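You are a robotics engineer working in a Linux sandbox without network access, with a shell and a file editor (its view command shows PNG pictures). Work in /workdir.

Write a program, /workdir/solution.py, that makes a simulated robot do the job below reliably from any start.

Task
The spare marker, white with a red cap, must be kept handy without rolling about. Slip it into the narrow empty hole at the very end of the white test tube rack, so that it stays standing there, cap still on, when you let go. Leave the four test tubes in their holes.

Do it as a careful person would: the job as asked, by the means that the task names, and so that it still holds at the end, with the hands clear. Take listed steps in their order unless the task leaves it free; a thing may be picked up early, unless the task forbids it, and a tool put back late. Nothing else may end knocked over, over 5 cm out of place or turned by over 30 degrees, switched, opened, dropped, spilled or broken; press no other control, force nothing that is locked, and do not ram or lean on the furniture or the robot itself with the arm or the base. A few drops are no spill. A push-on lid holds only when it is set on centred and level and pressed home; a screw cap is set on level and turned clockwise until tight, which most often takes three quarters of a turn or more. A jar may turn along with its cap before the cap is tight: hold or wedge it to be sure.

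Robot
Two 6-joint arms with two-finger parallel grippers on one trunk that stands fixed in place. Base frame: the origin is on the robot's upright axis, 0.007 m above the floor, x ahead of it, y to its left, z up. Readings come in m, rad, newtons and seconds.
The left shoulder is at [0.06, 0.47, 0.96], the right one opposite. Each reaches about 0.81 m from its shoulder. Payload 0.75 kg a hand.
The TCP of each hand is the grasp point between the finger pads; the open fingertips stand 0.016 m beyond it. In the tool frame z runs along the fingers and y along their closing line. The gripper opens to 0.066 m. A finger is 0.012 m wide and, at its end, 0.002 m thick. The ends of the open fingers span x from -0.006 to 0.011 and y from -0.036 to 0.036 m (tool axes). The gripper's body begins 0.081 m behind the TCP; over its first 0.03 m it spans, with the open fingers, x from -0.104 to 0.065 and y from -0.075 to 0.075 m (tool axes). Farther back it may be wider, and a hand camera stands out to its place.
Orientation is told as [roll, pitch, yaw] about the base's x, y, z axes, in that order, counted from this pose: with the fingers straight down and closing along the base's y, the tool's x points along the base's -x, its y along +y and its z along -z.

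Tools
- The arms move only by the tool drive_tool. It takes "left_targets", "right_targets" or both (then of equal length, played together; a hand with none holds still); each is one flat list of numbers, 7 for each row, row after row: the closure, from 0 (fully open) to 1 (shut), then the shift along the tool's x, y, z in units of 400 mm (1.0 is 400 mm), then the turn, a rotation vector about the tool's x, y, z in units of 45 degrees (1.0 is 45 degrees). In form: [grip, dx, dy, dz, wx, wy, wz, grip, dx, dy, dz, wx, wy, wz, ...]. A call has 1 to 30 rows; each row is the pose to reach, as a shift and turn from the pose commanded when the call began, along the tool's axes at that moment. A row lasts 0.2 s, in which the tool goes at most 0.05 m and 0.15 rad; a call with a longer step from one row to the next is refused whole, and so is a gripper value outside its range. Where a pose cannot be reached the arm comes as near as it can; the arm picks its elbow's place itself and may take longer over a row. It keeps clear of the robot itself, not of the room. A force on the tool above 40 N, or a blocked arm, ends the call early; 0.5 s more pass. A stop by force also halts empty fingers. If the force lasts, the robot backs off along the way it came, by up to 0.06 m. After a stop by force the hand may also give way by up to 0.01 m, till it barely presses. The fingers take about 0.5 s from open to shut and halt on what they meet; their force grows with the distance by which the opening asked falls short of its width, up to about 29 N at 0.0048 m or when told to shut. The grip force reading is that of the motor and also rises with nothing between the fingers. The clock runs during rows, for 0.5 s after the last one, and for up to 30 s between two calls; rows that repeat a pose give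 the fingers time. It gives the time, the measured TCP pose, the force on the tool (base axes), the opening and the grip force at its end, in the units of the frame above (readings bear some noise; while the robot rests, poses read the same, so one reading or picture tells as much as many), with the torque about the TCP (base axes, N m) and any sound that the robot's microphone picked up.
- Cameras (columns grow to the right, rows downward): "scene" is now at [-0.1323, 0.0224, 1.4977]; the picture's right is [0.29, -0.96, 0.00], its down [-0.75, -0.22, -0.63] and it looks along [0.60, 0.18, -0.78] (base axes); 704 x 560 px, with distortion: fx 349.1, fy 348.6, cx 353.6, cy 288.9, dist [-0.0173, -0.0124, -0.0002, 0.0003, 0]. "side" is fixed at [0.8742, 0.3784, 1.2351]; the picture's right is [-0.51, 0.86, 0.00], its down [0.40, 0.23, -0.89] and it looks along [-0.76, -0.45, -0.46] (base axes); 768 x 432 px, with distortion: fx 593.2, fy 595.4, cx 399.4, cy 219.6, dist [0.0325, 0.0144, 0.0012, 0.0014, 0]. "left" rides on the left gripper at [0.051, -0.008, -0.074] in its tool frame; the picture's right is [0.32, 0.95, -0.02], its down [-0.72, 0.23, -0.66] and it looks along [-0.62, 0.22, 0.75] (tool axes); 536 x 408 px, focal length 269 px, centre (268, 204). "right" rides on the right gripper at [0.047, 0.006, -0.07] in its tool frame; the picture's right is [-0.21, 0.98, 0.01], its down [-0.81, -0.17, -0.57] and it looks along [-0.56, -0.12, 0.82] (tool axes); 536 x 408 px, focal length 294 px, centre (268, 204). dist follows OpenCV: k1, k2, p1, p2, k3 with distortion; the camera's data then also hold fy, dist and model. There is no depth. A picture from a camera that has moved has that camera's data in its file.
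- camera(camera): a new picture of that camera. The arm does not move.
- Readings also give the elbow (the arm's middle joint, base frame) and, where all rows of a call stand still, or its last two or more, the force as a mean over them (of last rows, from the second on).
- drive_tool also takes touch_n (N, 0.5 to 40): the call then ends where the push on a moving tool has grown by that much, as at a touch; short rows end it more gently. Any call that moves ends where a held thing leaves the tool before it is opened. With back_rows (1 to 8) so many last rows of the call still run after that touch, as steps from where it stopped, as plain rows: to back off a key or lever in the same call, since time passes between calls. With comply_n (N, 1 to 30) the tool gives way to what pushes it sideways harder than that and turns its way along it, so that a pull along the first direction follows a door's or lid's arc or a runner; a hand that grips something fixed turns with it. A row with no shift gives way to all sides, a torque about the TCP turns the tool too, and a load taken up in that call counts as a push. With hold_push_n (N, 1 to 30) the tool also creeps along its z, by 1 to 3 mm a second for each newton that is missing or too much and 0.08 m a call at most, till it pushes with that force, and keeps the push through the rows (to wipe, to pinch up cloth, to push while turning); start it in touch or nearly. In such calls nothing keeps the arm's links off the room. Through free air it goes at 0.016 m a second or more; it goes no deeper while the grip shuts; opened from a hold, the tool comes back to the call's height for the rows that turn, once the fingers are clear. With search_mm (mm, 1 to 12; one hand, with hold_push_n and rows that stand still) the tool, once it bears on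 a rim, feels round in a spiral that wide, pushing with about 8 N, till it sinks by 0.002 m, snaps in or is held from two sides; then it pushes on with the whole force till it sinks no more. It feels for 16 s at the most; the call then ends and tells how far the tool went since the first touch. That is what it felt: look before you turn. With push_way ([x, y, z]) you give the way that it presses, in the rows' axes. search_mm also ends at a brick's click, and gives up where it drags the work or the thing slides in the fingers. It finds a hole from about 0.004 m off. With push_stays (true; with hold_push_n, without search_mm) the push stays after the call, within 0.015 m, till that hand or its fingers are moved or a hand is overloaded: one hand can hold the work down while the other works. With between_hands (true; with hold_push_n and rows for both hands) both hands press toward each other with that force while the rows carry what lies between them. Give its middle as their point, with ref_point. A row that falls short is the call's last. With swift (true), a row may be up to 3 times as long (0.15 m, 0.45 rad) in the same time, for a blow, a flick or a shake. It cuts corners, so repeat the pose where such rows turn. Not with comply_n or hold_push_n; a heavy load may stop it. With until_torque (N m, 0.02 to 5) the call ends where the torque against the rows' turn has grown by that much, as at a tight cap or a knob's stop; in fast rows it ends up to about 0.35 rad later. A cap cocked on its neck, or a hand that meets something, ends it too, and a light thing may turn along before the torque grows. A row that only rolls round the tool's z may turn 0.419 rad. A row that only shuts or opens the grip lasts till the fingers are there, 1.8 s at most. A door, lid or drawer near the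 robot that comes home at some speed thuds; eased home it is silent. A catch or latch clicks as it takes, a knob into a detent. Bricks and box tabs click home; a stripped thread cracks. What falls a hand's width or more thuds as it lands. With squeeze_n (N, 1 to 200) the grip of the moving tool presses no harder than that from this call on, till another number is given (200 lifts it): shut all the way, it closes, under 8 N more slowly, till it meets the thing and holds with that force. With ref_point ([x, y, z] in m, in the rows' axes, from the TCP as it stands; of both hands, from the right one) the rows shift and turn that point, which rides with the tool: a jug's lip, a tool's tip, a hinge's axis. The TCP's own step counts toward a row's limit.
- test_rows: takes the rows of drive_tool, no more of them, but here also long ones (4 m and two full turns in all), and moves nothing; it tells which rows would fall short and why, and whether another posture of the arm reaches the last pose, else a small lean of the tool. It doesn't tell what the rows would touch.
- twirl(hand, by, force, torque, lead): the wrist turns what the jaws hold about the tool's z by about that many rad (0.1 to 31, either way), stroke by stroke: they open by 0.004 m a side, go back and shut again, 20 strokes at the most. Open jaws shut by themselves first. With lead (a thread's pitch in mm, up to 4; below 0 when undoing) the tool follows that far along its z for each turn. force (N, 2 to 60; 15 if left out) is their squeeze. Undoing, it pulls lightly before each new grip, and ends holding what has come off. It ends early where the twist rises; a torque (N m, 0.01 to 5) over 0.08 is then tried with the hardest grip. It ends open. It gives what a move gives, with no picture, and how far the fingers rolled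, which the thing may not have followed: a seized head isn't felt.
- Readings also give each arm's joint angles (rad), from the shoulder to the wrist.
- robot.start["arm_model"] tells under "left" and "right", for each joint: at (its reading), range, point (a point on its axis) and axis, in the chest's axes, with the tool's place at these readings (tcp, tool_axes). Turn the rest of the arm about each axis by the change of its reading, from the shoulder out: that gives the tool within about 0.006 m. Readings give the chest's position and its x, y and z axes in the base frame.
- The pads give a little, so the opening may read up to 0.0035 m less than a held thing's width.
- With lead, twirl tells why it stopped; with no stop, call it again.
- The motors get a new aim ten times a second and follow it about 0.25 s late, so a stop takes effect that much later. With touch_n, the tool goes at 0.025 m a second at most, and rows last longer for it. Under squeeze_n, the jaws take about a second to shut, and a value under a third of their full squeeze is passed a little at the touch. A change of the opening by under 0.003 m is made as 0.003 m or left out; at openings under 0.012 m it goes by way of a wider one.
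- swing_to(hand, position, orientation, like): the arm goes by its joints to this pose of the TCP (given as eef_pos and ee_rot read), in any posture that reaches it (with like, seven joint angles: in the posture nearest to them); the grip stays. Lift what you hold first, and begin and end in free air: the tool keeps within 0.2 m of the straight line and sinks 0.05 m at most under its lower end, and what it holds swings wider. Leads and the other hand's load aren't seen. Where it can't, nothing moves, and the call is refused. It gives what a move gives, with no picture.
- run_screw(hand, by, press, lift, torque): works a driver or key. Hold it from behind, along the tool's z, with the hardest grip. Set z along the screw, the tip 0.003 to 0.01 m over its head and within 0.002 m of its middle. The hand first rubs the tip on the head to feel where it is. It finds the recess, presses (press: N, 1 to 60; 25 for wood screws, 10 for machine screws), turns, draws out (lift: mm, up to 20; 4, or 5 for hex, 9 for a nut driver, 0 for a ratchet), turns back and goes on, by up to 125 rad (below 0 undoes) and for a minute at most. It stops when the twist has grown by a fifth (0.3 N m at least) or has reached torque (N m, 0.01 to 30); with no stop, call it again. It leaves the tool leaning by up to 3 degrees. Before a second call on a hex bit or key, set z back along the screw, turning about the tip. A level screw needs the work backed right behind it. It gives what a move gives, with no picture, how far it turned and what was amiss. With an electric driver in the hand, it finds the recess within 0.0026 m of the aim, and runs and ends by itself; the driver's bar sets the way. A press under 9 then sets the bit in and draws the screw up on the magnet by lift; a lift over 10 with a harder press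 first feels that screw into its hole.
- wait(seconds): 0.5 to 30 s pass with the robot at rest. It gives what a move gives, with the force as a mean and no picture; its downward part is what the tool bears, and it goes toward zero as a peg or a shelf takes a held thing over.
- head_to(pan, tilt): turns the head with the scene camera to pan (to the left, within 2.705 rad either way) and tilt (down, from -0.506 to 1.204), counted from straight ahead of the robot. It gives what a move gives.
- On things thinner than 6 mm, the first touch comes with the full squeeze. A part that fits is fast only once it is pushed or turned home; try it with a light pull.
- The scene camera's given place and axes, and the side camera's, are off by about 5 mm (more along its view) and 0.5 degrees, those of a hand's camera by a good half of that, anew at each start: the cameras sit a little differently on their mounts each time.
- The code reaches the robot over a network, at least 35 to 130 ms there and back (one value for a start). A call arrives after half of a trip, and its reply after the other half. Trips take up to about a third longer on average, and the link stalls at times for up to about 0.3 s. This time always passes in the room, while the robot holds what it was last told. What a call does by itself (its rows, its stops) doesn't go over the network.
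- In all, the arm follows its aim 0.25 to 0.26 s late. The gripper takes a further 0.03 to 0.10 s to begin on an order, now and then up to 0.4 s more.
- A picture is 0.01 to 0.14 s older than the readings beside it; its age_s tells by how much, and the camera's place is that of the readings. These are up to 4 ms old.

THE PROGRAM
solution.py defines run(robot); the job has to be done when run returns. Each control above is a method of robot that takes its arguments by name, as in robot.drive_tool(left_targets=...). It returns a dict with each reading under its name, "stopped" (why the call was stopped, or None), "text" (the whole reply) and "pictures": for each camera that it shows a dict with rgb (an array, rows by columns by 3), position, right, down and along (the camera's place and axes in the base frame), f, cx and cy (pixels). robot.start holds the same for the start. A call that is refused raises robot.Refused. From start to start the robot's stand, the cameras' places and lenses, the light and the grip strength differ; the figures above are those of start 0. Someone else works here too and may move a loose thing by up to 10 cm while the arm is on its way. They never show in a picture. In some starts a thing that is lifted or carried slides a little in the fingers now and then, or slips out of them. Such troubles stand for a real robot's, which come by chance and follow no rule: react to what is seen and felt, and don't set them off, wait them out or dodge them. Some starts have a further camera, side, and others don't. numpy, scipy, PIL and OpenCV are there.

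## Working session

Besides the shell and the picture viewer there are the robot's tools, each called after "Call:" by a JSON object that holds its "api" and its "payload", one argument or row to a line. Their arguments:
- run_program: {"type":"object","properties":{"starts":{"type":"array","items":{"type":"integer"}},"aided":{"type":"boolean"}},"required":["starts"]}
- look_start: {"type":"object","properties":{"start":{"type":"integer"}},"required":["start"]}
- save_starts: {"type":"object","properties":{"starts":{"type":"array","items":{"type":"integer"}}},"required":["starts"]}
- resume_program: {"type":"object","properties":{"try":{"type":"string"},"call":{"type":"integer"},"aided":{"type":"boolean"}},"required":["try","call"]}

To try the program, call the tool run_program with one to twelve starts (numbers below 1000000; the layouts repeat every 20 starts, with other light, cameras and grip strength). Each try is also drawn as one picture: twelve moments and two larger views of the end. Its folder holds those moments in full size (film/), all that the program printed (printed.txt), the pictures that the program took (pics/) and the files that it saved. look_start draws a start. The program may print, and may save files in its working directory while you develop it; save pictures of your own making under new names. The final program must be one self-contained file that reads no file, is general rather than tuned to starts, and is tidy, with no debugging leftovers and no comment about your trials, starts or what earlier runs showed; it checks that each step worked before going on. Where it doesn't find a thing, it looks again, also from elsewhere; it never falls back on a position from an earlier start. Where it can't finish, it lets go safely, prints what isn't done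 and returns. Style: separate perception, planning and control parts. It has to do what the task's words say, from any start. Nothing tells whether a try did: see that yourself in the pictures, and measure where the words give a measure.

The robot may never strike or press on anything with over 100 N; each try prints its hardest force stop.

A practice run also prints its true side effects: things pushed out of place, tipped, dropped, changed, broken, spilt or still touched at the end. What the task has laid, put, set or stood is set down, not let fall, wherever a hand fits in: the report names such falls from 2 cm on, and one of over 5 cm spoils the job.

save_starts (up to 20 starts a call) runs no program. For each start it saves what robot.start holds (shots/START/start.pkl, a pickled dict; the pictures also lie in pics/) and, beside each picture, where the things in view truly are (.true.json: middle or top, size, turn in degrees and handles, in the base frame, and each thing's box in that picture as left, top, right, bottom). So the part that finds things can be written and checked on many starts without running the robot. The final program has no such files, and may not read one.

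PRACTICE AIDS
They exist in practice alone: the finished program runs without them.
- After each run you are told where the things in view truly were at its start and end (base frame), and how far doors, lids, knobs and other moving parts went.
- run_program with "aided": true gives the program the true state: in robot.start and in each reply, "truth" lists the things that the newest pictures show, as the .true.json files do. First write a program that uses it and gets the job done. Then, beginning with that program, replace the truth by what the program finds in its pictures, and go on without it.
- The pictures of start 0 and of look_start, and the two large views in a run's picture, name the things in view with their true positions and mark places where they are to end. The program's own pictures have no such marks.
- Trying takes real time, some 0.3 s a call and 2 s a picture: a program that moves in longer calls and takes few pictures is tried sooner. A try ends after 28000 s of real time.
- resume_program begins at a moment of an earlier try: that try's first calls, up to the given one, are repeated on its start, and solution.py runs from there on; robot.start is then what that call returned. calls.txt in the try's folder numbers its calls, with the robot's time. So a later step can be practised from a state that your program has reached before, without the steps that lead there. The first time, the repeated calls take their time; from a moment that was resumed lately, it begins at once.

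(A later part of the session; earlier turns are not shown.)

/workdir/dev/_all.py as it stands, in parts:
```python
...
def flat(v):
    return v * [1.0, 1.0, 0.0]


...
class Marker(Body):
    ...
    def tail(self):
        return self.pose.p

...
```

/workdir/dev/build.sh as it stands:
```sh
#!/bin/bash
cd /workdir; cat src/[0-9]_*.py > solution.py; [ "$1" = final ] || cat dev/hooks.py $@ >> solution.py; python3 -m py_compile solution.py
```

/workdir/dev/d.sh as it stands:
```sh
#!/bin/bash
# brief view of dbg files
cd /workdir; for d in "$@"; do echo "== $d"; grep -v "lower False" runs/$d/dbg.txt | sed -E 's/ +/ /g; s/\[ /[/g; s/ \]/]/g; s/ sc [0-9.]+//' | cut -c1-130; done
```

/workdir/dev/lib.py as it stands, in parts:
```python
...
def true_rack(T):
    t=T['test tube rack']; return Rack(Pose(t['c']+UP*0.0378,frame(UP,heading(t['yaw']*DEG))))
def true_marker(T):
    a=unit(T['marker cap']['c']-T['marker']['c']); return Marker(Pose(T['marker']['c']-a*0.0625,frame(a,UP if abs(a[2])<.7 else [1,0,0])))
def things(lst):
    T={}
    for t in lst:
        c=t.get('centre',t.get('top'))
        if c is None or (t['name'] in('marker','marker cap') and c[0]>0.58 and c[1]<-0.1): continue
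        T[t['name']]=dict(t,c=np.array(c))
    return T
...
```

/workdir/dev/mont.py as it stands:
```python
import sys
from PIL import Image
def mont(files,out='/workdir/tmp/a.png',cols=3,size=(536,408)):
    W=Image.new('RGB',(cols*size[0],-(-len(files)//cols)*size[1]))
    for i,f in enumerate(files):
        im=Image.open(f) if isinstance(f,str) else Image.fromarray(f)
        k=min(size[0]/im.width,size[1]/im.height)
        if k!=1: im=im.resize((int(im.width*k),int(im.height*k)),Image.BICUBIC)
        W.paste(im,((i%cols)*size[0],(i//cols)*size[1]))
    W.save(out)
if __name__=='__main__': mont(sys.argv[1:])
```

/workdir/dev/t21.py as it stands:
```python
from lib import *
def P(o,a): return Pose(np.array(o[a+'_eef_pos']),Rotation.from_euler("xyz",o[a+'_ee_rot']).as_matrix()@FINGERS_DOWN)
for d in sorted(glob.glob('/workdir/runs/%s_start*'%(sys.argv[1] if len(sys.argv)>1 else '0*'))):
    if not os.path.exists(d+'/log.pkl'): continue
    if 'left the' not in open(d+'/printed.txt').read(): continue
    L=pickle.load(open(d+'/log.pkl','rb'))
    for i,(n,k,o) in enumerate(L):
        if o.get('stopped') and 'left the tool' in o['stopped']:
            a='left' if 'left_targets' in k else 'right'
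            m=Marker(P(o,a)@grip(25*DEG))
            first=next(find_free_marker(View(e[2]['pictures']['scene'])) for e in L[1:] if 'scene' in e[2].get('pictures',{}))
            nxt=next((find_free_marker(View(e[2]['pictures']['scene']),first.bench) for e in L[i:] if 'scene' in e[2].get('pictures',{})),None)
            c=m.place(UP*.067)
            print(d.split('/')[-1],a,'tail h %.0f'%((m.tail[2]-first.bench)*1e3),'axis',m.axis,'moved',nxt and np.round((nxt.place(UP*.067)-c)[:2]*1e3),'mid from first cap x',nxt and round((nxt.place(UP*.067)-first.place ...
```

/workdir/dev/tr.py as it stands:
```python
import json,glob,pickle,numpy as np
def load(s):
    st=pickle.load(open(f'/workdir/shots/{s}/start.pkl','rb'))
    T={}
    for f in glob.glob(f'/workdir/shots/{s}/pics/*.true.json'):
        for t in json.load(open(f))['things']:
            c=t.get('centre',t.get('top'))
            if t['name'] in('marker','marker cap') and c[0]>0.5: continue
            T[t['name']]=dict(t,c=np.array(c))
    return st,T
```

Call:
{"api": "run_program", "payload": {
  "starts": [201,305,207,306,204,308,212,209,300],
  "aided": true
}}

```text
start 201: the program ran to its end; ended at 236 s after 136 calls; force stops 0; side effects: none; picture: runs/017_start201/film.png
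truly, at the start (base frame, m): marker middle [0.364, -0.003, 0.8], turned -89.0 degrees; sixth rack hole top [0.48, 0.139, 0.797], turned -89.0 degrees; test tube middle [0.476, 0.269, 0.872], turned -89.0 degrees; test tube middle [0.477, 0.243, 0.872], turned -89.0 degrees; test tube middle [0.478, 0.217, 0.872], turned -89.0 degrees; test tube middle [0.478, 0.191, 0.872], turned -89.0 degrees; test tube rack middle [0.478, 0.204, 0.83], turned -89.0 degrees; marker cap middle [0.312, -0.004, 0.8], turned -89.0 degrees; lab beaker middle [0.663, 0.224, 0.84], turned -76.0 degrees; bottle cap middle [0.664, 0.48, 0.946], turned -66.0 degrees; sample bottle middle [0.664, 0.48, 0.872], turned -66.0 degrees; stirring rod middle [0.541, -0.276, 0.796], turned -120.0 degrees; conical flask middle [0.689, 0.111, 0.865], turned -55.0 degrees; bottle cap middle [0.622, 0.574, 0.946], turned -97.0 degrees; lab beaker middle [0.725, 0.393, 0.84], turned -64.0 degrees; conical flask middle [0.663, -0.134, 0.865], turned -104.0 degrees
truly, at the end (base frame, m): marker middle [0.481, 0.133, 0.859], turned 20.0 degrees; sixth rack hole top [0.48, 0.135, 0.797], turned -89.0 degrees; test tube middle [0.478, 0.265, 0.872], turned -89.0 degrees; test tube middle [0.478, 0.239, 0.872], turned -89.0 degrees; test tube middle [0.479, 0.213, 0.872], turned -89.0 degrees; test tube middle [0.479, 0.187, 0.872], turned -89.0 degrees; marker cap middle [0.481, 0.133, 0.912], turned 20.0 degrees; test tube rack middle [0.479, 0.2, 0.83], turned -89.0 degrees; stirring rod middle [0.541, -0.276, 0.796], turned -120.0 degrees; bottle cap middle [0.664, 0.48, 0.946], turned -66.0 degrees; bottle cap middle [0.622, 0.574, 0.946], turned -97.0 degrees; sample bottle middle [0.664,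 0.48, 0.872], turned -66.0 degrees; lab beaker middle [0.663, 0.224, 0.84], turned -76.0 degrees
truly, parts that move: right glassware cupboard door turns from 0 (shut) to 108 (open) degrees: 0 at the start, 0 to 0 on the way, 0 at the end; left glassware cupboard door turns from 0 (shut) to 108 (open) degrees: 0 at the start, 0 to 0 on the way, 0 at the end
mode putdown
Starting again: injected
The marker stands in the end hole of the rack.

start 305: the program ran to its end; ended at 244 s after 139 calls; force stops 0; side effects: none; picture: runs/017_start305/film.png
truly, at the start (base frame, m): marker middle [0.327, -0.127, 0.805], turned -96.0 degrees; sixth rack hole top [0.477, -0.014, 0.802], turned -79.0 degrees; test tube middle [0.456, 0.088, 0.877], turned -79.0 degrees; test tube middle [0.461, 0.063, 0.877], turned -79.0 degrees; test tube middle [0.451, 0.114, 0.877], turned -79.0 degrees; test tube middle [0.466, 0.037, 0.877], turned -79.0 degrees; test tube rack middle [0.464, 0.05, 0.835], turned -79.0 degrees; conical flask middle [0.575, -0.283, 0.87], turned -143.0 degrees; stirring rod middle [0.508, -0.325, 0.801], turned -74.0 degrees; marker cap middle [0.275, -0.121, 0.805], turned -96.0 degrees; conical flask middle [0.585, -0.068, 0.87], turned -81.0 degrees; lab beaker middle [0.625, 0.17, 0.845], turned -33.0 degrees; dial middle [0.616, -0.496, 0.845], turned to 0.0 degrees (shut 0.0, open 355.0); lab beaker middle [0.676, 0.044, 0.845], turned -49.0 degrees; kitchen timer middle [0.616, -0.496, 0.815], turned -111.0 degrees; marker middle [0.682, -0.39, 0.805], turned 64.0 degrees
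truly, at the end (base frame, m): marker middle [0.477, -0.011, 0.864], turned 104.0 degrees; sixth rack hole top [0.478, -0.014, 0.802], turned -78.0 degrees; test tube middle [0.451, 0.114, 0.877], turned -78.0 degrees; stirring rod middle [0.508, -0.325, 0.801], turned -74.0 degrees; test tube middle [0.456, 0.088, 0.877], turned -78.0 degrees; conical flask middle [0.575, -0.283, 0.87], turned -143.0 degrees; test tube middle [0.462, 0.063, 0.877], turned -78.0 degrees; bottle cap middle [0.653, 0.415, 0.951], turned -104.0 degrees; bottle cap middle [0.671, 0.306, 0.951], turned -131.0 degrees; test tube middle [0.467, 0.037, 0.877], turned -78.0 degrees; marker cap middle [0.477, -0.011, 0.916], turned 104.0 degrees; test tube rack middle [0.464, 0.05, 0.835], turned -78.0 degrees; sample bottle middle [0.653, 0.415, 0.877], turned -104.0 degrees; dial middle [0.616, -0.496, 0.845], turned to 0.0 degrees (shut 0.0, open 355.0); sample bottle middle [0.671, 0.306, 0.877], turned -131.0 degrees; lab beaker middle [0.625, 0.17, 0.845], turned -33.0 degrees
truly, parts that move: dial turns from 0 (shut) to 355 (open) degrees: 0 at the start, 0 to 0 on the way, 0 at the end; right glassware cupboard door turns from 0 (shut) to 108 (open) degrees: 0 at the start, 0 to 0 on the way, 0 at the end
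mode putdown
Starting again: injected
The marker stands in the end hole of the rack.

start 207: the program ran to its end; ended at 333 s after 184 calls; force stops 0; side effects: none; picture: runs/017_start207/film.png
truly, at the start (base frame, m): marker middle [0.307, -0.018, 0.803], turned -92.0 degrees; sixth rack hole top [0.446, 0.122, 0.8], turned -89.0 degrees; test tube middle [0.444, 0.174, 0.875], turned -89.0 degrees; test tube middle [0.444, 0.2, 0.875], turned -89.0 degrees; test tube middle [0.443, 0.226, 0.875], turned -89.0 degrees; test tube middle [0.442, 0.252, 0.875], turned -89.0 degrees; marker cap middle [0.255, -0.016, 0.803], turned -92.0 degrees; test tube rack middle [0.444, 0.187, 0.833], turned -89.0 degrees; conical flask middle [0.54, -0.136, 0.868], turned -84.0 degrees; stirring rod middle [0.465, -0.276, 0.799], turned -79.0 degrees; conical flask middle [0.556, 0.116, 0.868], turned -97.0 degrees; conical flask middle [0.671, -0.066, 0.868], turned -89.0 degrees; lab beaker middle [0.631, 0.217, 0.843], turned -58.0 degrees; marker middle [0.676, -0.26, 0.803], turned 68.0 degrees; dial middle [0.616, -0.37, 0.843], turned to 0.0 degrees (shut 0.0, open 355.0); kitchen timer middle [0.616, -0.37, 0.813], turned -107.0 degrees
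truly, at the end (base frame, m): marker middle [0.447, 0.12, 0.862], turned 70.0 degrees; sixth rack hole top [0.446, 0.123, 0.8], turned -88.0 degrees; test tube middle [0.442, 0.253, 0.875], turned -88.0 degrees; test tube middle [0.443, 0.227, 0.875], turned -88.0 degrees; test tube middle [0.444, 0.201, 0.875], turned -88.0 degrees; test tube middle [0.444, 0.175, 0.875], turned -88.0 degrees; marker cap middle [0.447, 0.12, 0.914], turned 70.0 degrees; test tube rack middle [0.444, 0.188, 0.833], turned -88.0 degrees; stirring rod middle [0.465, -0.276, 0.799], turned -79.0 degrees; bottle cap middle [0.629, 0.446, 0.949], turned -41.0 degrees; bottle cap middle [0.601, 0.541, 0.949], turned -100.0 degrees; conical flask middle [0.54, -0.136, 0.868], turned -84.0 degrees; distiller power switch middle [0.601, -0.503, 0.889], turned to -0.0 degrees (shut 0.0, open 50.0); dial middle [0.616, -0.37, 0.843], turned to 0.0 degrees (shut 0.0, open 355.0); sample bottle middle [0.629, 0.446, 0.875], turned -41.0 degrees; conical flask middle [0.556, 0.116, 0.868], turned -97.0 degrees
truly, parts that move: dial turns from 0 (shut) to 355 (open) degrees: 0 at the start, 0 to 0 on the way, 0 at the end; right glassware cupboard door turns from 0 (shut) to 108 (open) degrees: 0 at the start, 0 to 0 on the way, 0 at the end; distiller power switch turns from 0 (shut) to 50 (open) degrees: -0 at the start, -0 to -0 on the way, -0 at the end; left glassware cupboard door turns from 0 (shut) to 108 (open) degrees: 0 at the start, 0 to 0 on the way, 0 at the end
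mode putdown
Starting again: stopped in row 10 (right hand): the held thing left the tool; the commanded pose is now the measured one
Starting again: stopped in row 1 (left hand): the held thing left the tool; the commanded pose is now the measured one
Starting again: injected
The marker stands in the end hole of the rack.

start 306: the program ran to its end; ended at 128 s after 74 calls; force stops 0; side effects: none; picture: runs/017_start306/film.png
truly, at the start (base frame, m): marker middle [0.31, -0.103, 0.817], turned -96.0 degrees; sixth rack hole top [0.422, 0.025, 0.814], turned -103.0 degrees; test tube middle [0.434, 0.076, 0.889], turned -103.0 degrees; test tube middle [0.44, 0.101, 0.889], turned -103.0 degrees; test tube middle [0.445, 0.126, 0.889], turned -103.0 degrees; test tube middle [0.451, 0.152, 0.889], turned -103.0 degrees; test tube rack middle [0.437, 0.088, 0.847], turned -103.0 degrees; lab beaker middle [0.56, 0.127, 0.857], turned -73.0 degrees; marker cap middle [0.258, -0.098, 0.817], turned -96.0 degrees; conical flask middle [0.622, 0.032, 0.882], turned -44.0 degrees; bottle cap middle [0.648, 0.34, 0.963], turned -85.0 degrees; conical flask middle [0.624, -0.245, 0.882], turned -132.0 degrees; stirring rod middle [0.517, -0.368, 0.813], turned -84.0 degrees; conical flask middle [0.641, -0.127, 0.882], turned -59.0 degrees; sample bottle middle [0.648, 0.34, 0.889], turned -85.0 degrees; lab beaker middle [0.712, 0.163, 0.857], turned -28.0 degrees
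truly, at the end (base frame, m): marker middle [0.424, 0.024, 0.876], turned 6.0 degrees; sixth rack hole top [0.422, 0.025, 0.814], turned -103.0 degrees; test tube middle [0.451, 0.152, 0.889], turned -103.0 degrees; test tube middle [0.445, 0.126, 0.889], turned -103.0 degrees; test tube middle [0.44, 0.101, 0.889], turned -103.0 degrees; test tube middle [0.434, 0.076, 0.889], turned -103.0 degrees; stirring rod middle [0.517, -0.368, 0.813], turned -84.0 degrees; marker cap middle [0.424, 0.024, 0.928], turned 6.0 degrees; bottle cap middle [0.648, 0.34, 0.963], turned -85.0 degrees; test tube rack middle [0.437, 0.088, 0.847], turned -103.0 degrees; bottle cap middle [0.636, 0.438, 0.963], turned -104.0 degrees; lab beaker middle [0.56, 0.127, 0.857], turned -73.0 degrees; dial middle [0.598, -0.473, 0.857], turned to 0.0 degrees (shut 0.0, open 355.0); conical flask middle [0.624, -0.245, 0.882], turned -132.0 degrees; sample bottle middle [0.648, 0.34, 0.889], turned -85.0 degrees; sample bottle middle [0.636, 0.438, 0.889], turned -104.0 degrees
truly, parts that move: dial turns from 0 (shut) to 355 (open) degrees: 0 at the start, 0 to 0 on the way, 0 at the end; right glassware cupboard door turns from 0 (shut) to 108 (open) degrees: 0 at the start, 0 to 0 on the way, 0 at the end; left glassware cupboard door turns from 0 (shut) to 108 (open) degrees: 0 at the start, 0 to 0 on the way, 0 at the end
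mode left
The marker stands in the end hole of the rack.

start 204: the program ran to its end; ended at 128 s after 72 calls; force stops 0; side effects: none; picture: runs/017_start204/film.png
truly, at the start (base frame, m): marker middle [0.374, 0.0, 0.817], turned -87.0 degrees; sixth rack hole top [0.485, 0.152, 0.814], turned -101.0 degrees; marker cap middle [0.322, -0.002, 0.817], turned -87.0 degrees; test tube middle [0.495, 0.203, 0.889], turned -101.0 degrees; test tube middle [0.5, 0.228, 0.889], turned -101.0 degrees; test tube middle [0.505, 0.254, 0.889], turned -101.0 degrees; test tube middle [0.51, 0.279, 0.889], turned -101.0 degrees; test tube rack middle [0.498, 0.215, 0.847], turned -101.0 degrees; stirring rod middle [0.628, -0.236, 0.813], turned -78.0 degrees; conical flask middle [0.71, -0.096, 0.882], turned -139.0 degrees; lab beaker middle [0.623, 0.297, 0.857], turned -84.0 degrees; conical flask middle [0.725, 0.035, 0.882], turned -104.0 degrees; conical flask middle [0.684, 0.147, 0.882], turned -129.0 degrees
truly, at the end (base frame, m): marker middle [0.483, 0.152, 0.876], turned 94.0 degrees; sixth rack hole top [0.485, 0.152, 0.814], turned -101.0 degrees; test tube middle [0.51, 0.279, 0.889], turned -101.0 degrees; test tube middle [0.505, 0.254, 0.889], turned -101.0 degrees; test tube middle [0.5, 0.228, 0.889], turned -101.0 degrees; marker cap middle [0.483, 0.152, 0.929], turned 94.0 degrees; test tube middle [0.495, 0.203, 0.889], turned -101.0 degrees; test tube rack middle [0.498, 0.216, 0.847], turned -101.0 degrees; lab beaker middle [0.623, 0.297, 0.857], turned -84.0 degrees; bottle cap middle [0.662, 0.479, 0.963], turned -91.0 degrees; bottle cap middle [0.616, 0.584, 0.963], turned -95.0 degrees; sample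 bottle middle [0.662, 0.479, 0.889], turned -91.0 degrees; stirring rod middle [0.628, -0.236, 0.813], turned -78.0 degrees
truly, parts that move: right glassware cupboard door turns from 0 (shut) to 108 (open) degrees: 0 at the start, 0 to 0 on the way, 0 at the end
mode right
The marker stands in the end hole of the rack.

start 308: the program ran to its end; ended at 246 s after 132 calls; force stops 0; side effects: none; picture: runs/017_start308/film.png
truly, at the start (base frame, m): marker middle [0.329, -0.097, 0.817], turned -97.0 degrees; sixth rack hole top [0.466, 0.019, 0.814], turned -92.0 degrees; test tube middle [0.47, 0.123, 0.889], turned -92.0 degrees; test tube middle [0.469, 0.097, 0.889], turned -92.0 degrees; test tube middle [0.471, 0.149, 0.889], turned -92.0 degrees; test tube middle [0.468, 0.071, 0.889], turned -92.0 degrees; test tube rack middle [0.468, 0.084, 0.847], turned -92.0 degrees; marker cap middle [0.277, -0.09, 0.817], turned -97.0 degrees; lab beaker middle [0.622, 0.107, 0.857], turned -114.0 degrees; stirring rod middle [0.517, -0.357, 0.813], turned -88.0 degrees; conical flask middle [0.587, -0.041, 0.882], turned -139.0 degrees; conical flask middle [0.624, -0.252, 0.882], turned -123.0 degrees; conical flask middle [0.648, -0.144, 0.882], turned -82.0 degrees; dial middle [0.609, -0.472, 0.858], turned to 0.0 degrees (shut 0.0, open 355.0); sample bottle middle [0.672, 0.332, 0.889], turned -43.0 degrees; marker middle [0.678, -0.368, 0.817], turned 63.0 degrees
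truly, at the end (base frame, m): marker middle [0.469, 0.02, 0.876], turned 105.0 degrees; sixth rack hole top [0.466, 0.019, 0.814], turned -92.0 degrees; test tube middle [0.471, 0.149, 0.889], turned -92.0 degrees; test tube middle [0.47, 0.123, 0.889], turned -92.0 degrees; test tube middle [0.469, 0.097, 0.889], turned -92.0 degrees; stirring rod middle [0.517, -0.357, 0.813], turned -88.0 degrees; test tube middle [0.468, 0.071, 0.889], turned -92.0 degrees; marker cap middle [0.469, 0.02, 0.929], turned 105.0 degrees; test tube rack middle [0.468, 0.084, 0.847], turned -92.0 degrees; bottle cap middle [0.672, 0.332, 0.963], turned -43.0 degrees; bottle cap middle [0.667, 0.438, 0.963], turned -105.0 degrees; conical flask middle [0.624, -0.252, 0.882], turned -123.0 degrees; dial middle [0.609, -0.472, 0.858], turned to 0.0 degrees (shut 0.0, open 355.0); sample bottle middle [0.672, 0.332, 0.889], turned -43.0 degrees; kitchen timer middle [0.609, -0.472, 0.827], turned -112.0 degrees; sample bottle middle [0.667, 0.438, 0.889], turned -105.0 degrees
truly, parts that move: dial turns from 0 (shut) to 355 (open) degrees: 0 at the start, 0 to 0 on the way, 0 at the end; right glassware cupboard door turns from 0 (shut) to 108 (open) degrees: 0 at the start, 0 to 0 on the way, 0 at the end
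mode fifth
Starting again: injected
The marker stands in the end hole of the rack.

start 212: the program ran to its end; ended at 220 s after 120 calls; force stops 0; side effects: none; picture: runs/017_start212/film.png
truly, at the start (base frame, m): marker middle [0.304, -0.044, 0.799], turned -89.0 degrees; sixth rack hole top [0.43, 0.084, 0.796], turned -90.0 degrees; test tube middle [0.429, 0.162, 0.871], turned -90.0 degrees; test tube middle [0.429, 0.136, 0.871], turned -90.0 degrees; test tube middle [0.429, 0.188, 0.871], turned -90.0 degrees; test tube middle [0.429, 0.214, 0.871], turned -90.0 degrees; test tube rack middle [0.429, 0.149, 0.829], turned -90.0 degrees; conical flask middle [0.542, 0.054, 0.864], turned -119.0 degrees; marker cap middle [0.251, -0.045, 0.799], turned -89.0 degrees; lab beaker middle [0.554, 0.306, 0.839], turned 17.0 degrees; lab beaker middle [0.618, 0.202, 0.839], turned -48.0 degrees; stirring rod middle [0.48, -0.295, 0.795], turned -94.0 degrees; conical flask middle [0.655, -0.01, 0.864], turned -46.0 degrees; bottle cap middle [0.609, 0.432, 0.945], turned -128.0 degrees; conical flask middle [0.64, -0.157, 0.864], turned -62.0 degrees; sample bottle middle [0.609, 0.432, 0.871], turned -128.0 degrees
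truly, at the end (base frame, m): marker middle [0.434, 0.085, 0.858], turned 180.0 degrees; sixth rack hole top [0.431, 0.084, 0.796], turned -89.0 degrees; test tube middle [0.429, 0.214, 0.871], turned -89.0 degrees; test tube middle [0.429, 0.188, 0.871], turned -89.0 degrees; test tube middle [0.43, 0.162, 0.871], turned -89.0 degrees; test tube middle [0.43, 0.136, 0.871], turned -89.0 degrees; marker cap middle [0.434, 0.085, 0.91], turned 180.0 degrees; test tube rack middle [0.43, 0.149, 0.829], turned -89.0 degrees; stirring rod middle [0.48, -0.295, 0.795], turned -94.0 degrees; lab beaker middle [0.554, 0.306, 0.839], turned 17.0 degrees; bottle cap middle [0.609, 0.432, 0.945], turned -128.0 degrees; bottle cap middle [0.565, 0.531, 0.945], turned -97.0 degrees; sample bottle middle [0.609, 0.432, 0.871], turned -128.0 degrees; sample bottle middle [0.565, 0.531, 0.871], turned -97.0 degrees; dial middle [0.633, -0.377, 0.839], turned to 0.0 degrees (shut 0.0, open 355.0); lab beaker middle [0.618, 0.202, 0.839], turned -48.0 degrees
truly, parts that move: dial turns from 0 (shut) to 355 (open) degrees: 0 at the start, 0 to 0 on the way, 0 at the end; right glassware cupboard door turns from 0 (shut) to 108 (open) degrees: 0 at the start, 0 to 0 on the way, 0 at the end; distiller power switch turns from 0 (shut) to 50 (open) degrees: -0 at the start, -0 to -0 on the way, -0 at the end
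mode drop_stage
Starting again: injected
The marker stands in the end hole of the rack.

start 209: the program ran to its end; ended at 243 s after 128 calls; force stops 0; side effects: none; picture: runs/017_start209/film.png
truly, at the start (base frame, m): marker middle [0.335, -0.023, 0.807], turned -86.0 degrees; sixth rack hole top [0.422, 0.123, 0.803], turned -100.0 degrees; test tube middle [0.436, 0.2, 0.878], turned -100.0 degrees; test tube middle [0.441, 0.226, 0.878], turned -100.0 degrees; test tube middle [0.432, 0.175, 0.878], turned -100.0 degrees; test tube middle [0.446, 0.251, 0.878], turned -100.0 degrees; test tube rack middle [0.434, 0.187, 0.837], turned -100.0 degrees; marker cap middle [0.283, -0.027, 0.807], turned -86.0 degrees; lab beaker middle [0.559, 0.271, 0.847], turned -57.0 degrees; conical flask middle [0.582, 0.077, 0.872], turned -122.0 degrees; bottle cap middle [0.592, 0.472, 0.953], turned -126.0 degrees; lab beaker middle [0.656, 0.364, 0.847], turned 20.0 degrees; sample bottle middle [0.592, 0.472, 0.878], turned -126.0 degrees; stirring rod middle [0.53, -0.207, 0.803], turned -109.0 degrees; bottle cap middle [0.561, 0.567, 0.953], turned -93.0 degrees; sample bottle middle [0.561, 0.567, 0.878], turned -93.0 degrees
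truly, at the end (base frame, m): marker middle [0.422, 0.125, 0.866], turned 103.0 degrees; sixth rack hole top [0.422, 0.124, 0.803], turned -100.0 degrees; test tube middle [0.446, 0.252, 0.878], turned -100.0 degrees; test tube middle [0.441, 0.226, 0.878], turned -100.0 degrees; test tube middle [0.437, 0.201, 0.878], turned -100.0 degrees; test tube middle [0.432, 0.175, 0.878], turned -100.0 degrees; marker cap middle [0.422, 0.125, 0.918], turned 103.0 degrees; test tube rack middle [0.434, 0.188, 0.837], turned -100.0 degrees; bottle cap middle [0.592, 0.472, 0.953], turned -126.0 degrees; lab beaker middle [0.559, 0.271, 0.847], turned -57.0 degrees; stirring rod middle [0.53, -0.207, 0.803], turned -109.0 degrees; sample bottle middle [0.592, 0.472, 0.878], turned -126.0 degrees; sample bottle middle [0.561, 0.567, 0.878], turned -93.0 degrees; lab beaker middle [0.656, 0.364, 0.847], turned 20.0 degrees; conical flask middle [0.582, 0.077, 0.872], turned -122.0 degrees
truly, parts that move: right glassware cupboard door turns from 0 (shut) to 108 (open) degrees: 0 at the start, 0 to 0 on the way, 0 at the end; left glassware cupboard door turns from 0 (shut) to 108 (open) degrees: 0 at the start, 0 to 0 on the way, 0 at the end
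mode ('lay', 0.33, 0.12, 70)
Starting again: injected
Starting again: stopped in row 5 (right hand): the held thing left the tool; the commanded pose is now the measured one
The marker stands in the end hole of the rack.

start 300: the program ran to its end; ended at 174 s after 99 calls; force stops 0; side effects: none; picture: runs/017_start300/film.png
truly, at the start (base frame, m): marker middle [0.376, -0.014, 0.8], turned -91.0 degrees; sixth rack hole top [0.491, 0.123, 0.797], turned -87.0 degrees; test tube middle [0.487, 0.201, 0.872], turned -87.0 degrees; test tube middle [0.488, 0.175, 0.872], turned -87.0 degrees; test tube middle [0.485, 0.227, 0.872], turned -87.0 degrees; test tube middle [0.484, 0.253, 0.872], turned -87.0 degrees; marker cap middle [0.324, -0.013, 0.8], turned -91.0 degrees; test tube rack middle [0.488, 0.188, 0.83], turned -87.0 degrees; conical flask middle [0.63, 0.108, 0.865], turned -116.0 degrees; stirring rod middle [0.567, -0.275, 0.796], turned -87.0 degrees; lab beaker middle [0.646, 0.322, 0.84], turned -24.0 degrees; conical flask middle [0.658, -0.128, 0.865], turned -121.0 degrees; lab beaker middle [0.716, 0.244, 0.84], turned -103.0 degrees; sample bottle middle [0.688, 0.456, 0.872], turned -79.0 degrees; dial middle [0.696, -0.356, 0.84], turned to 0.0 degrees (shut 0.0, open 355.0); conical flask middle [0.744, 0.004, 0.865], turned -117.0 degrees
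truly, at the end (base frame, m): marker middle [0.493, 0.122, 0.859], turned -14.0 degrees; sixth rack hole top [0.492, 0.122, 0.797], turned -87.0 degrees; test tube middle [0.484, 0.252, 0.872], turned -87.0 degrees; test tube middle [0.486, 0.226, 0.872], turned -87.0 degrees; test tube middle [0.487, 0.2, 0.872], turned -87.0 degrees; test tube middle [0.489, 0.174, 0.872], turned -87.0 degrees; marker cap middle [0.493, 0.122, 0.911], turned -14.0 degrees; test tube rack middle [0.488, 0.187, 0.83], turned -87.0 degrees; stirring rod middle [0.567, -0.275, 0.796], turned -87.0 degrees; lab beaker middle [0.646, 0.322, 0.84], turned -24.0 degrees; bottle cap middle [0.688, 0.456, 0.946], turned -79.0 degrees
truly, parts that move: dial turns from 0 (shut) to 355 (open) degrees: 0 at the start, 0 to 0 on the way, 0 at the end; right glassware cupboard door turns from 0 (shut) to 108 (open) degrees: 0 at the start, 0 to 0 on the way, 0 at the end; left glassware cupboard door turns from 0 (shut) to 108 (open) degrees: 0 at the start, 0 to 0 on the way, 0 at the end
mode none
Starting again: stopped in row 7 (right hand): the held thing left the tool; the commanded pose is now the measured one
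The marker stands in the end hole of the rack.
```

```bash
cd /workdir/dev && python3 t21.py 017; cat > t23.py <<'E'
from lib import *
for d in sorted(glob.glob('/workdir/runs/01[67]_start*')):
    L=pickle.load(open(d+'/log.pkl','rb')); T={}; out=[]
    for i,(n,k,o) in enumerate(L):
        t=things(o.get('truth') or []); T.update(t)
        for a in('left','right'):
            r=k.get(a+'_targets')
            if r and r[0]==1.0 and 'marker' in t and 'marker cap' in t and o[a+'_gripper_width']>.009 and len(r)>=7*4:
                m=true_marker(T); rk=true_rack(T); h=(m.tail[2]-rk.bench)*1e3
                if h<70 and np.linalg.norm(flat(m.tail-rk.hole))>.03: out.append(f'{len(r)//7}r:{h:.0f}')
    print(d[-12:],' '.join(out))
E
python3 t23.py; cd ..; grep -h -E "JAM|SETBACK" runs/017_*/dbg.txt | cut -c1-80; grep -h -i "hardest\|force" runs/017_*/printed.txt | sort | uniq -c; dev/d.sh 017_start201 | tail -24
```

```text
017_start207 right tail h 60 axis [-1.    0.09  0.01] moved [-10.  13.] mid from first cap x 133
017_start207 left tail h 36 axis [-1.   -0.05  0.04] moved [-7. -9.] mid from first cap x 134
017_start209 right tail h 33 axis [-0.35 -0.94 -0.  ] moved [-10.  10.] mid from first cap x 48
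017_start300 right tail h 40 axis [-1.    0.03  0.  ] moved [-49. -26.] mid from first cap x 82
016_start300 6r:22 8r:20 27r:35
017_start201 4r:26 7r:50 27r:54 7r:52 28r:53 4r:28 4r:46 27r:50
017_start204 5r:36 9r:54 18r:32
017_start207 5r:34 5r:13 5r:35 28r:46 8r:50 28r:57 5r:33 4r:55 26r:48
017_start209 4r:33 27r:44 5r:31 15r:52 30r:42
017_start212 5r:40 6r:38 20r:46 9r:32 30r:48 25r:49
017_start300 4r:18 4r:28 4r:43 26r:28
017_start305 5r:34 8r:50 19r:35 8r:42 18r:45 4r:33 18r:41
017_start306 5r:26 5r:48 28r:32
017_start308 4r:30 6r:38 19r:43 10r:46 7r:47
[40] SETBACK injected
[22] SETBACK stopped in row 10 (right hand): the held thing left the tool; the c
[45] SETBACK stopped in row 1 (left hand): the held thing left the tool; the com
[88] SETBACK injected
[36] SETBACK injected
[56] SETBACK stopped in row 5 (right hand): the held thing left the tool; the co
[29] SETBACK injected
[88] JAM (-0.0488,)
[21] SETBACK stopped in row 7 (right hand): the held thing left the tool; the co
[41] SETBACK injected
[61] SETBACK injected
[31] triangulate [-2.9 2.2 25.3] [1.1 -0.6] cl 0.62 0.96 ERR [-1.7 0.6 0.7] [-1. 1.7]
[31] INJECT thread
[35] track [0.2 -0.3 7.5] [0. -0.2] cl 0.61 0.96 ERR [-2.7 1.5 1.] [0. -0.2]
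[40] track [1. 0.2 -8.4] [0.2 0.1] cl 0.60 0.95 ERR [-2.7 1.5 1.1] [-0.9 0.1]
[40] SETBACK injected
[44] inhand cap [-4.3 2.8 11.8] ang 23 d 52.0 f 32.7 t 97.0
[60] lower True [-0.4 0.1 32.5] [-7.7 9.8 7.9]
[69] inspect cl 0.72 [0.8 0.7 0.9 0.8 0.1 0.1]
[71] rackcheck 0.69 vis 0.63 (array([-2.5, -1.1, 2.8]), '0.69')
[77] holder left 25 cl 0.82
[82] lower True [0.8 -0.7 20.4] [-0.2 -1.4 13.7]
[86] inhand cap [18.1 6.4 9.9] ang 30 d 53.2 f 32.9 t 165.4
[87] rackcheck 0.45 vis 0.29 None
[90] acquire [14.1 -23.3 52.5] [1.8 -3.2] cl 0.70 0.92 ERR [-0.6 1. 1.9] [-1.2 1.3]
[92] track [-2.1 1.1 24.3] [0.4 0.1] cl 0.66 0.90 ERR [-1.7 1.3 1.8] [-1.8 1.3]
[94] triangulate [-2.9 2.2 23.8] [0.8 -0.7] cl 0.60 0.96 ERR [-2.1 0.4 1.3] [-1.3 1.6]
[99] track [0.7 0. 8.5] [0.3 -0.2] cl 0.58 0.95 ERR [-2. 1. 0.9] [-0.8 1.]
[105] track [0. 1. -9.4] [-0. -0.1] cl 0.58 0.92 ERR [-3. 1.1 1.1] [0. 1.]
[111] track [0.4 0.3 -41.2] [0.1 0.2] cl 0.59 0.94 ERR [-3.5 1.7 1.3] [0.1 0.2]
[112] inhand cap [17.2 9.1 12.2] ang 29 d 52.0 f 32.4 t 200.4
[116] track [-0.1 1.5 -57.6] [-0.1 -0.2] cl 0.59 0.90 ERR [-3.3 1.4 0.9] [-1.2 0.9]
[124] lower True [1.5 -1.4 3.8] [3.1 -1.4 7.2]
[125] track [-0.5 0.7 -71.8] [-0.1 -0.5] cl 0.64 0.91 ERR [-3.6 0.3 -0.3] [0. 1.7]
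[136] inspect cl 0.64 [0.7 0.7 0.8 0.8 0.1 0.2] [65.4 0.3 -71.] 0.90
```

View /workdir/runs/017_start204/film.png

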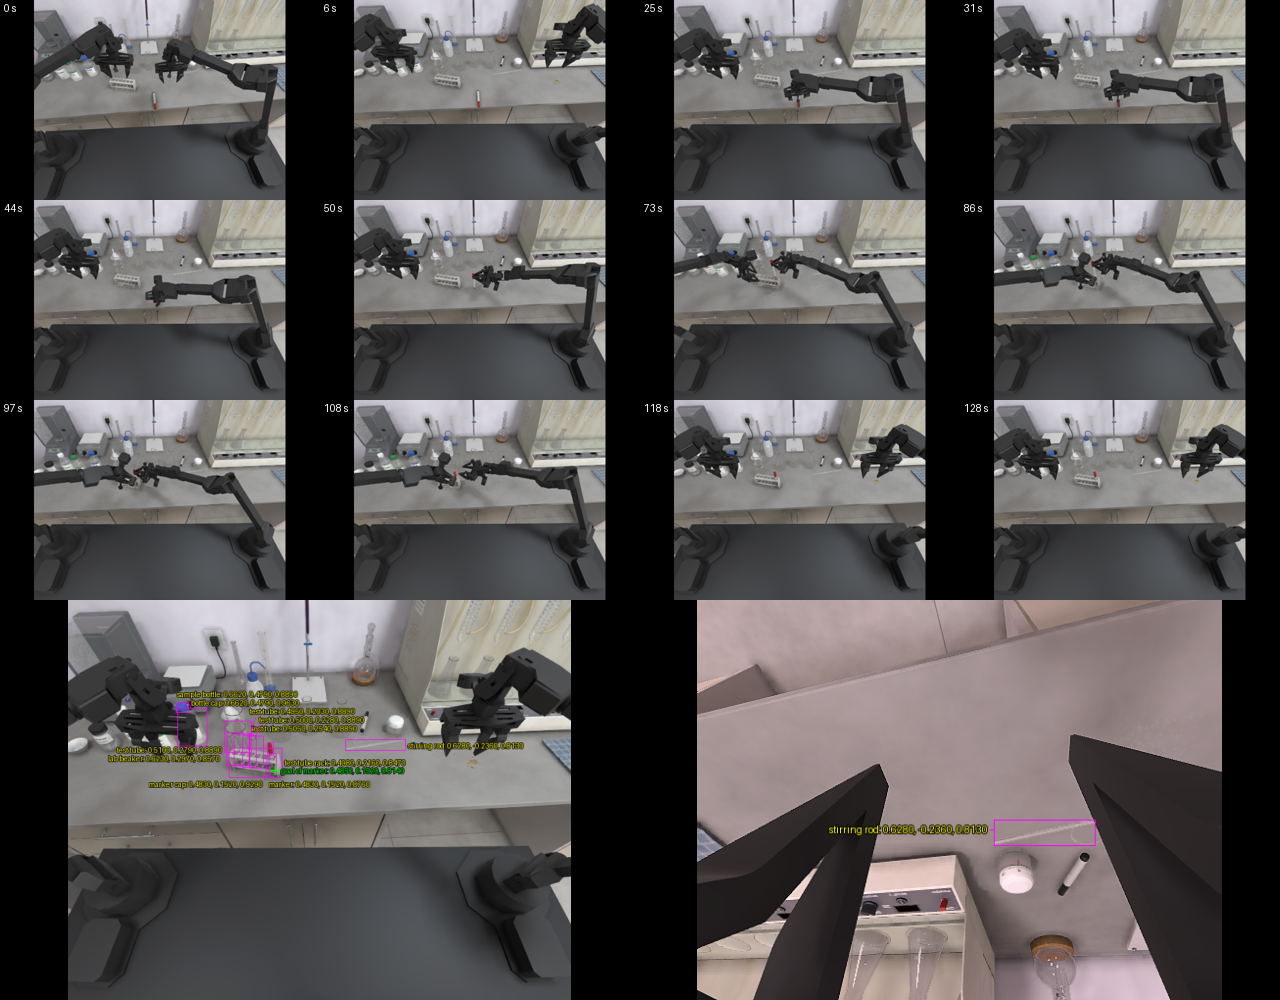

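```bash
cd /workdir && dev/build.sh final && cat > dev/lint.py <<'E'
import ast,re,collections
s=open('/workdir/solution.py').read()
t=ast.parse(s)
names=collections.Counter(re.findall(r'[A-Za-z_][A-Za-z_0-9]*',s))
for n in ast.walk(t):
    if isinstance(n,(ast.FunctionDef,ast.ClassDef)) and names[n.name]<2 and not n.name.startswith('__'): print('unused def',n.name)
    if isinstance(n,ast.Name) and isinstance(n.ctx,ast.Store) and names[n.id]<2: print('unused name',n.id)
    if isinstance(n,ast.Attribute) and isinstance(n.ctx,ast.Store) and names[n.attr]<2: print('unused attr',n.attr)
print(max(len(l) for l in s.splitlines()), len(s.splitlines()))
print([l for l in s.splitlines() if re.search(r'truth|pickle|open\(|start \d|trial|debug',l)])
E
python3 dev/lint.py; tail -5 solution.py; md5sum solution.py; rm -rf src_v4; cp -r src src_v4
```

```text
unused def run
119 1394
[]
                    break
    else:
        print("Not done: the marker is not seen standing in the end hole;", trouble)
    if job.link.heard_pop:
        print("Not sure: a pop was heard, so the cap may have come loose.")
62926a1fc81c5bb9ba26af41f08c2005  solution.py
```

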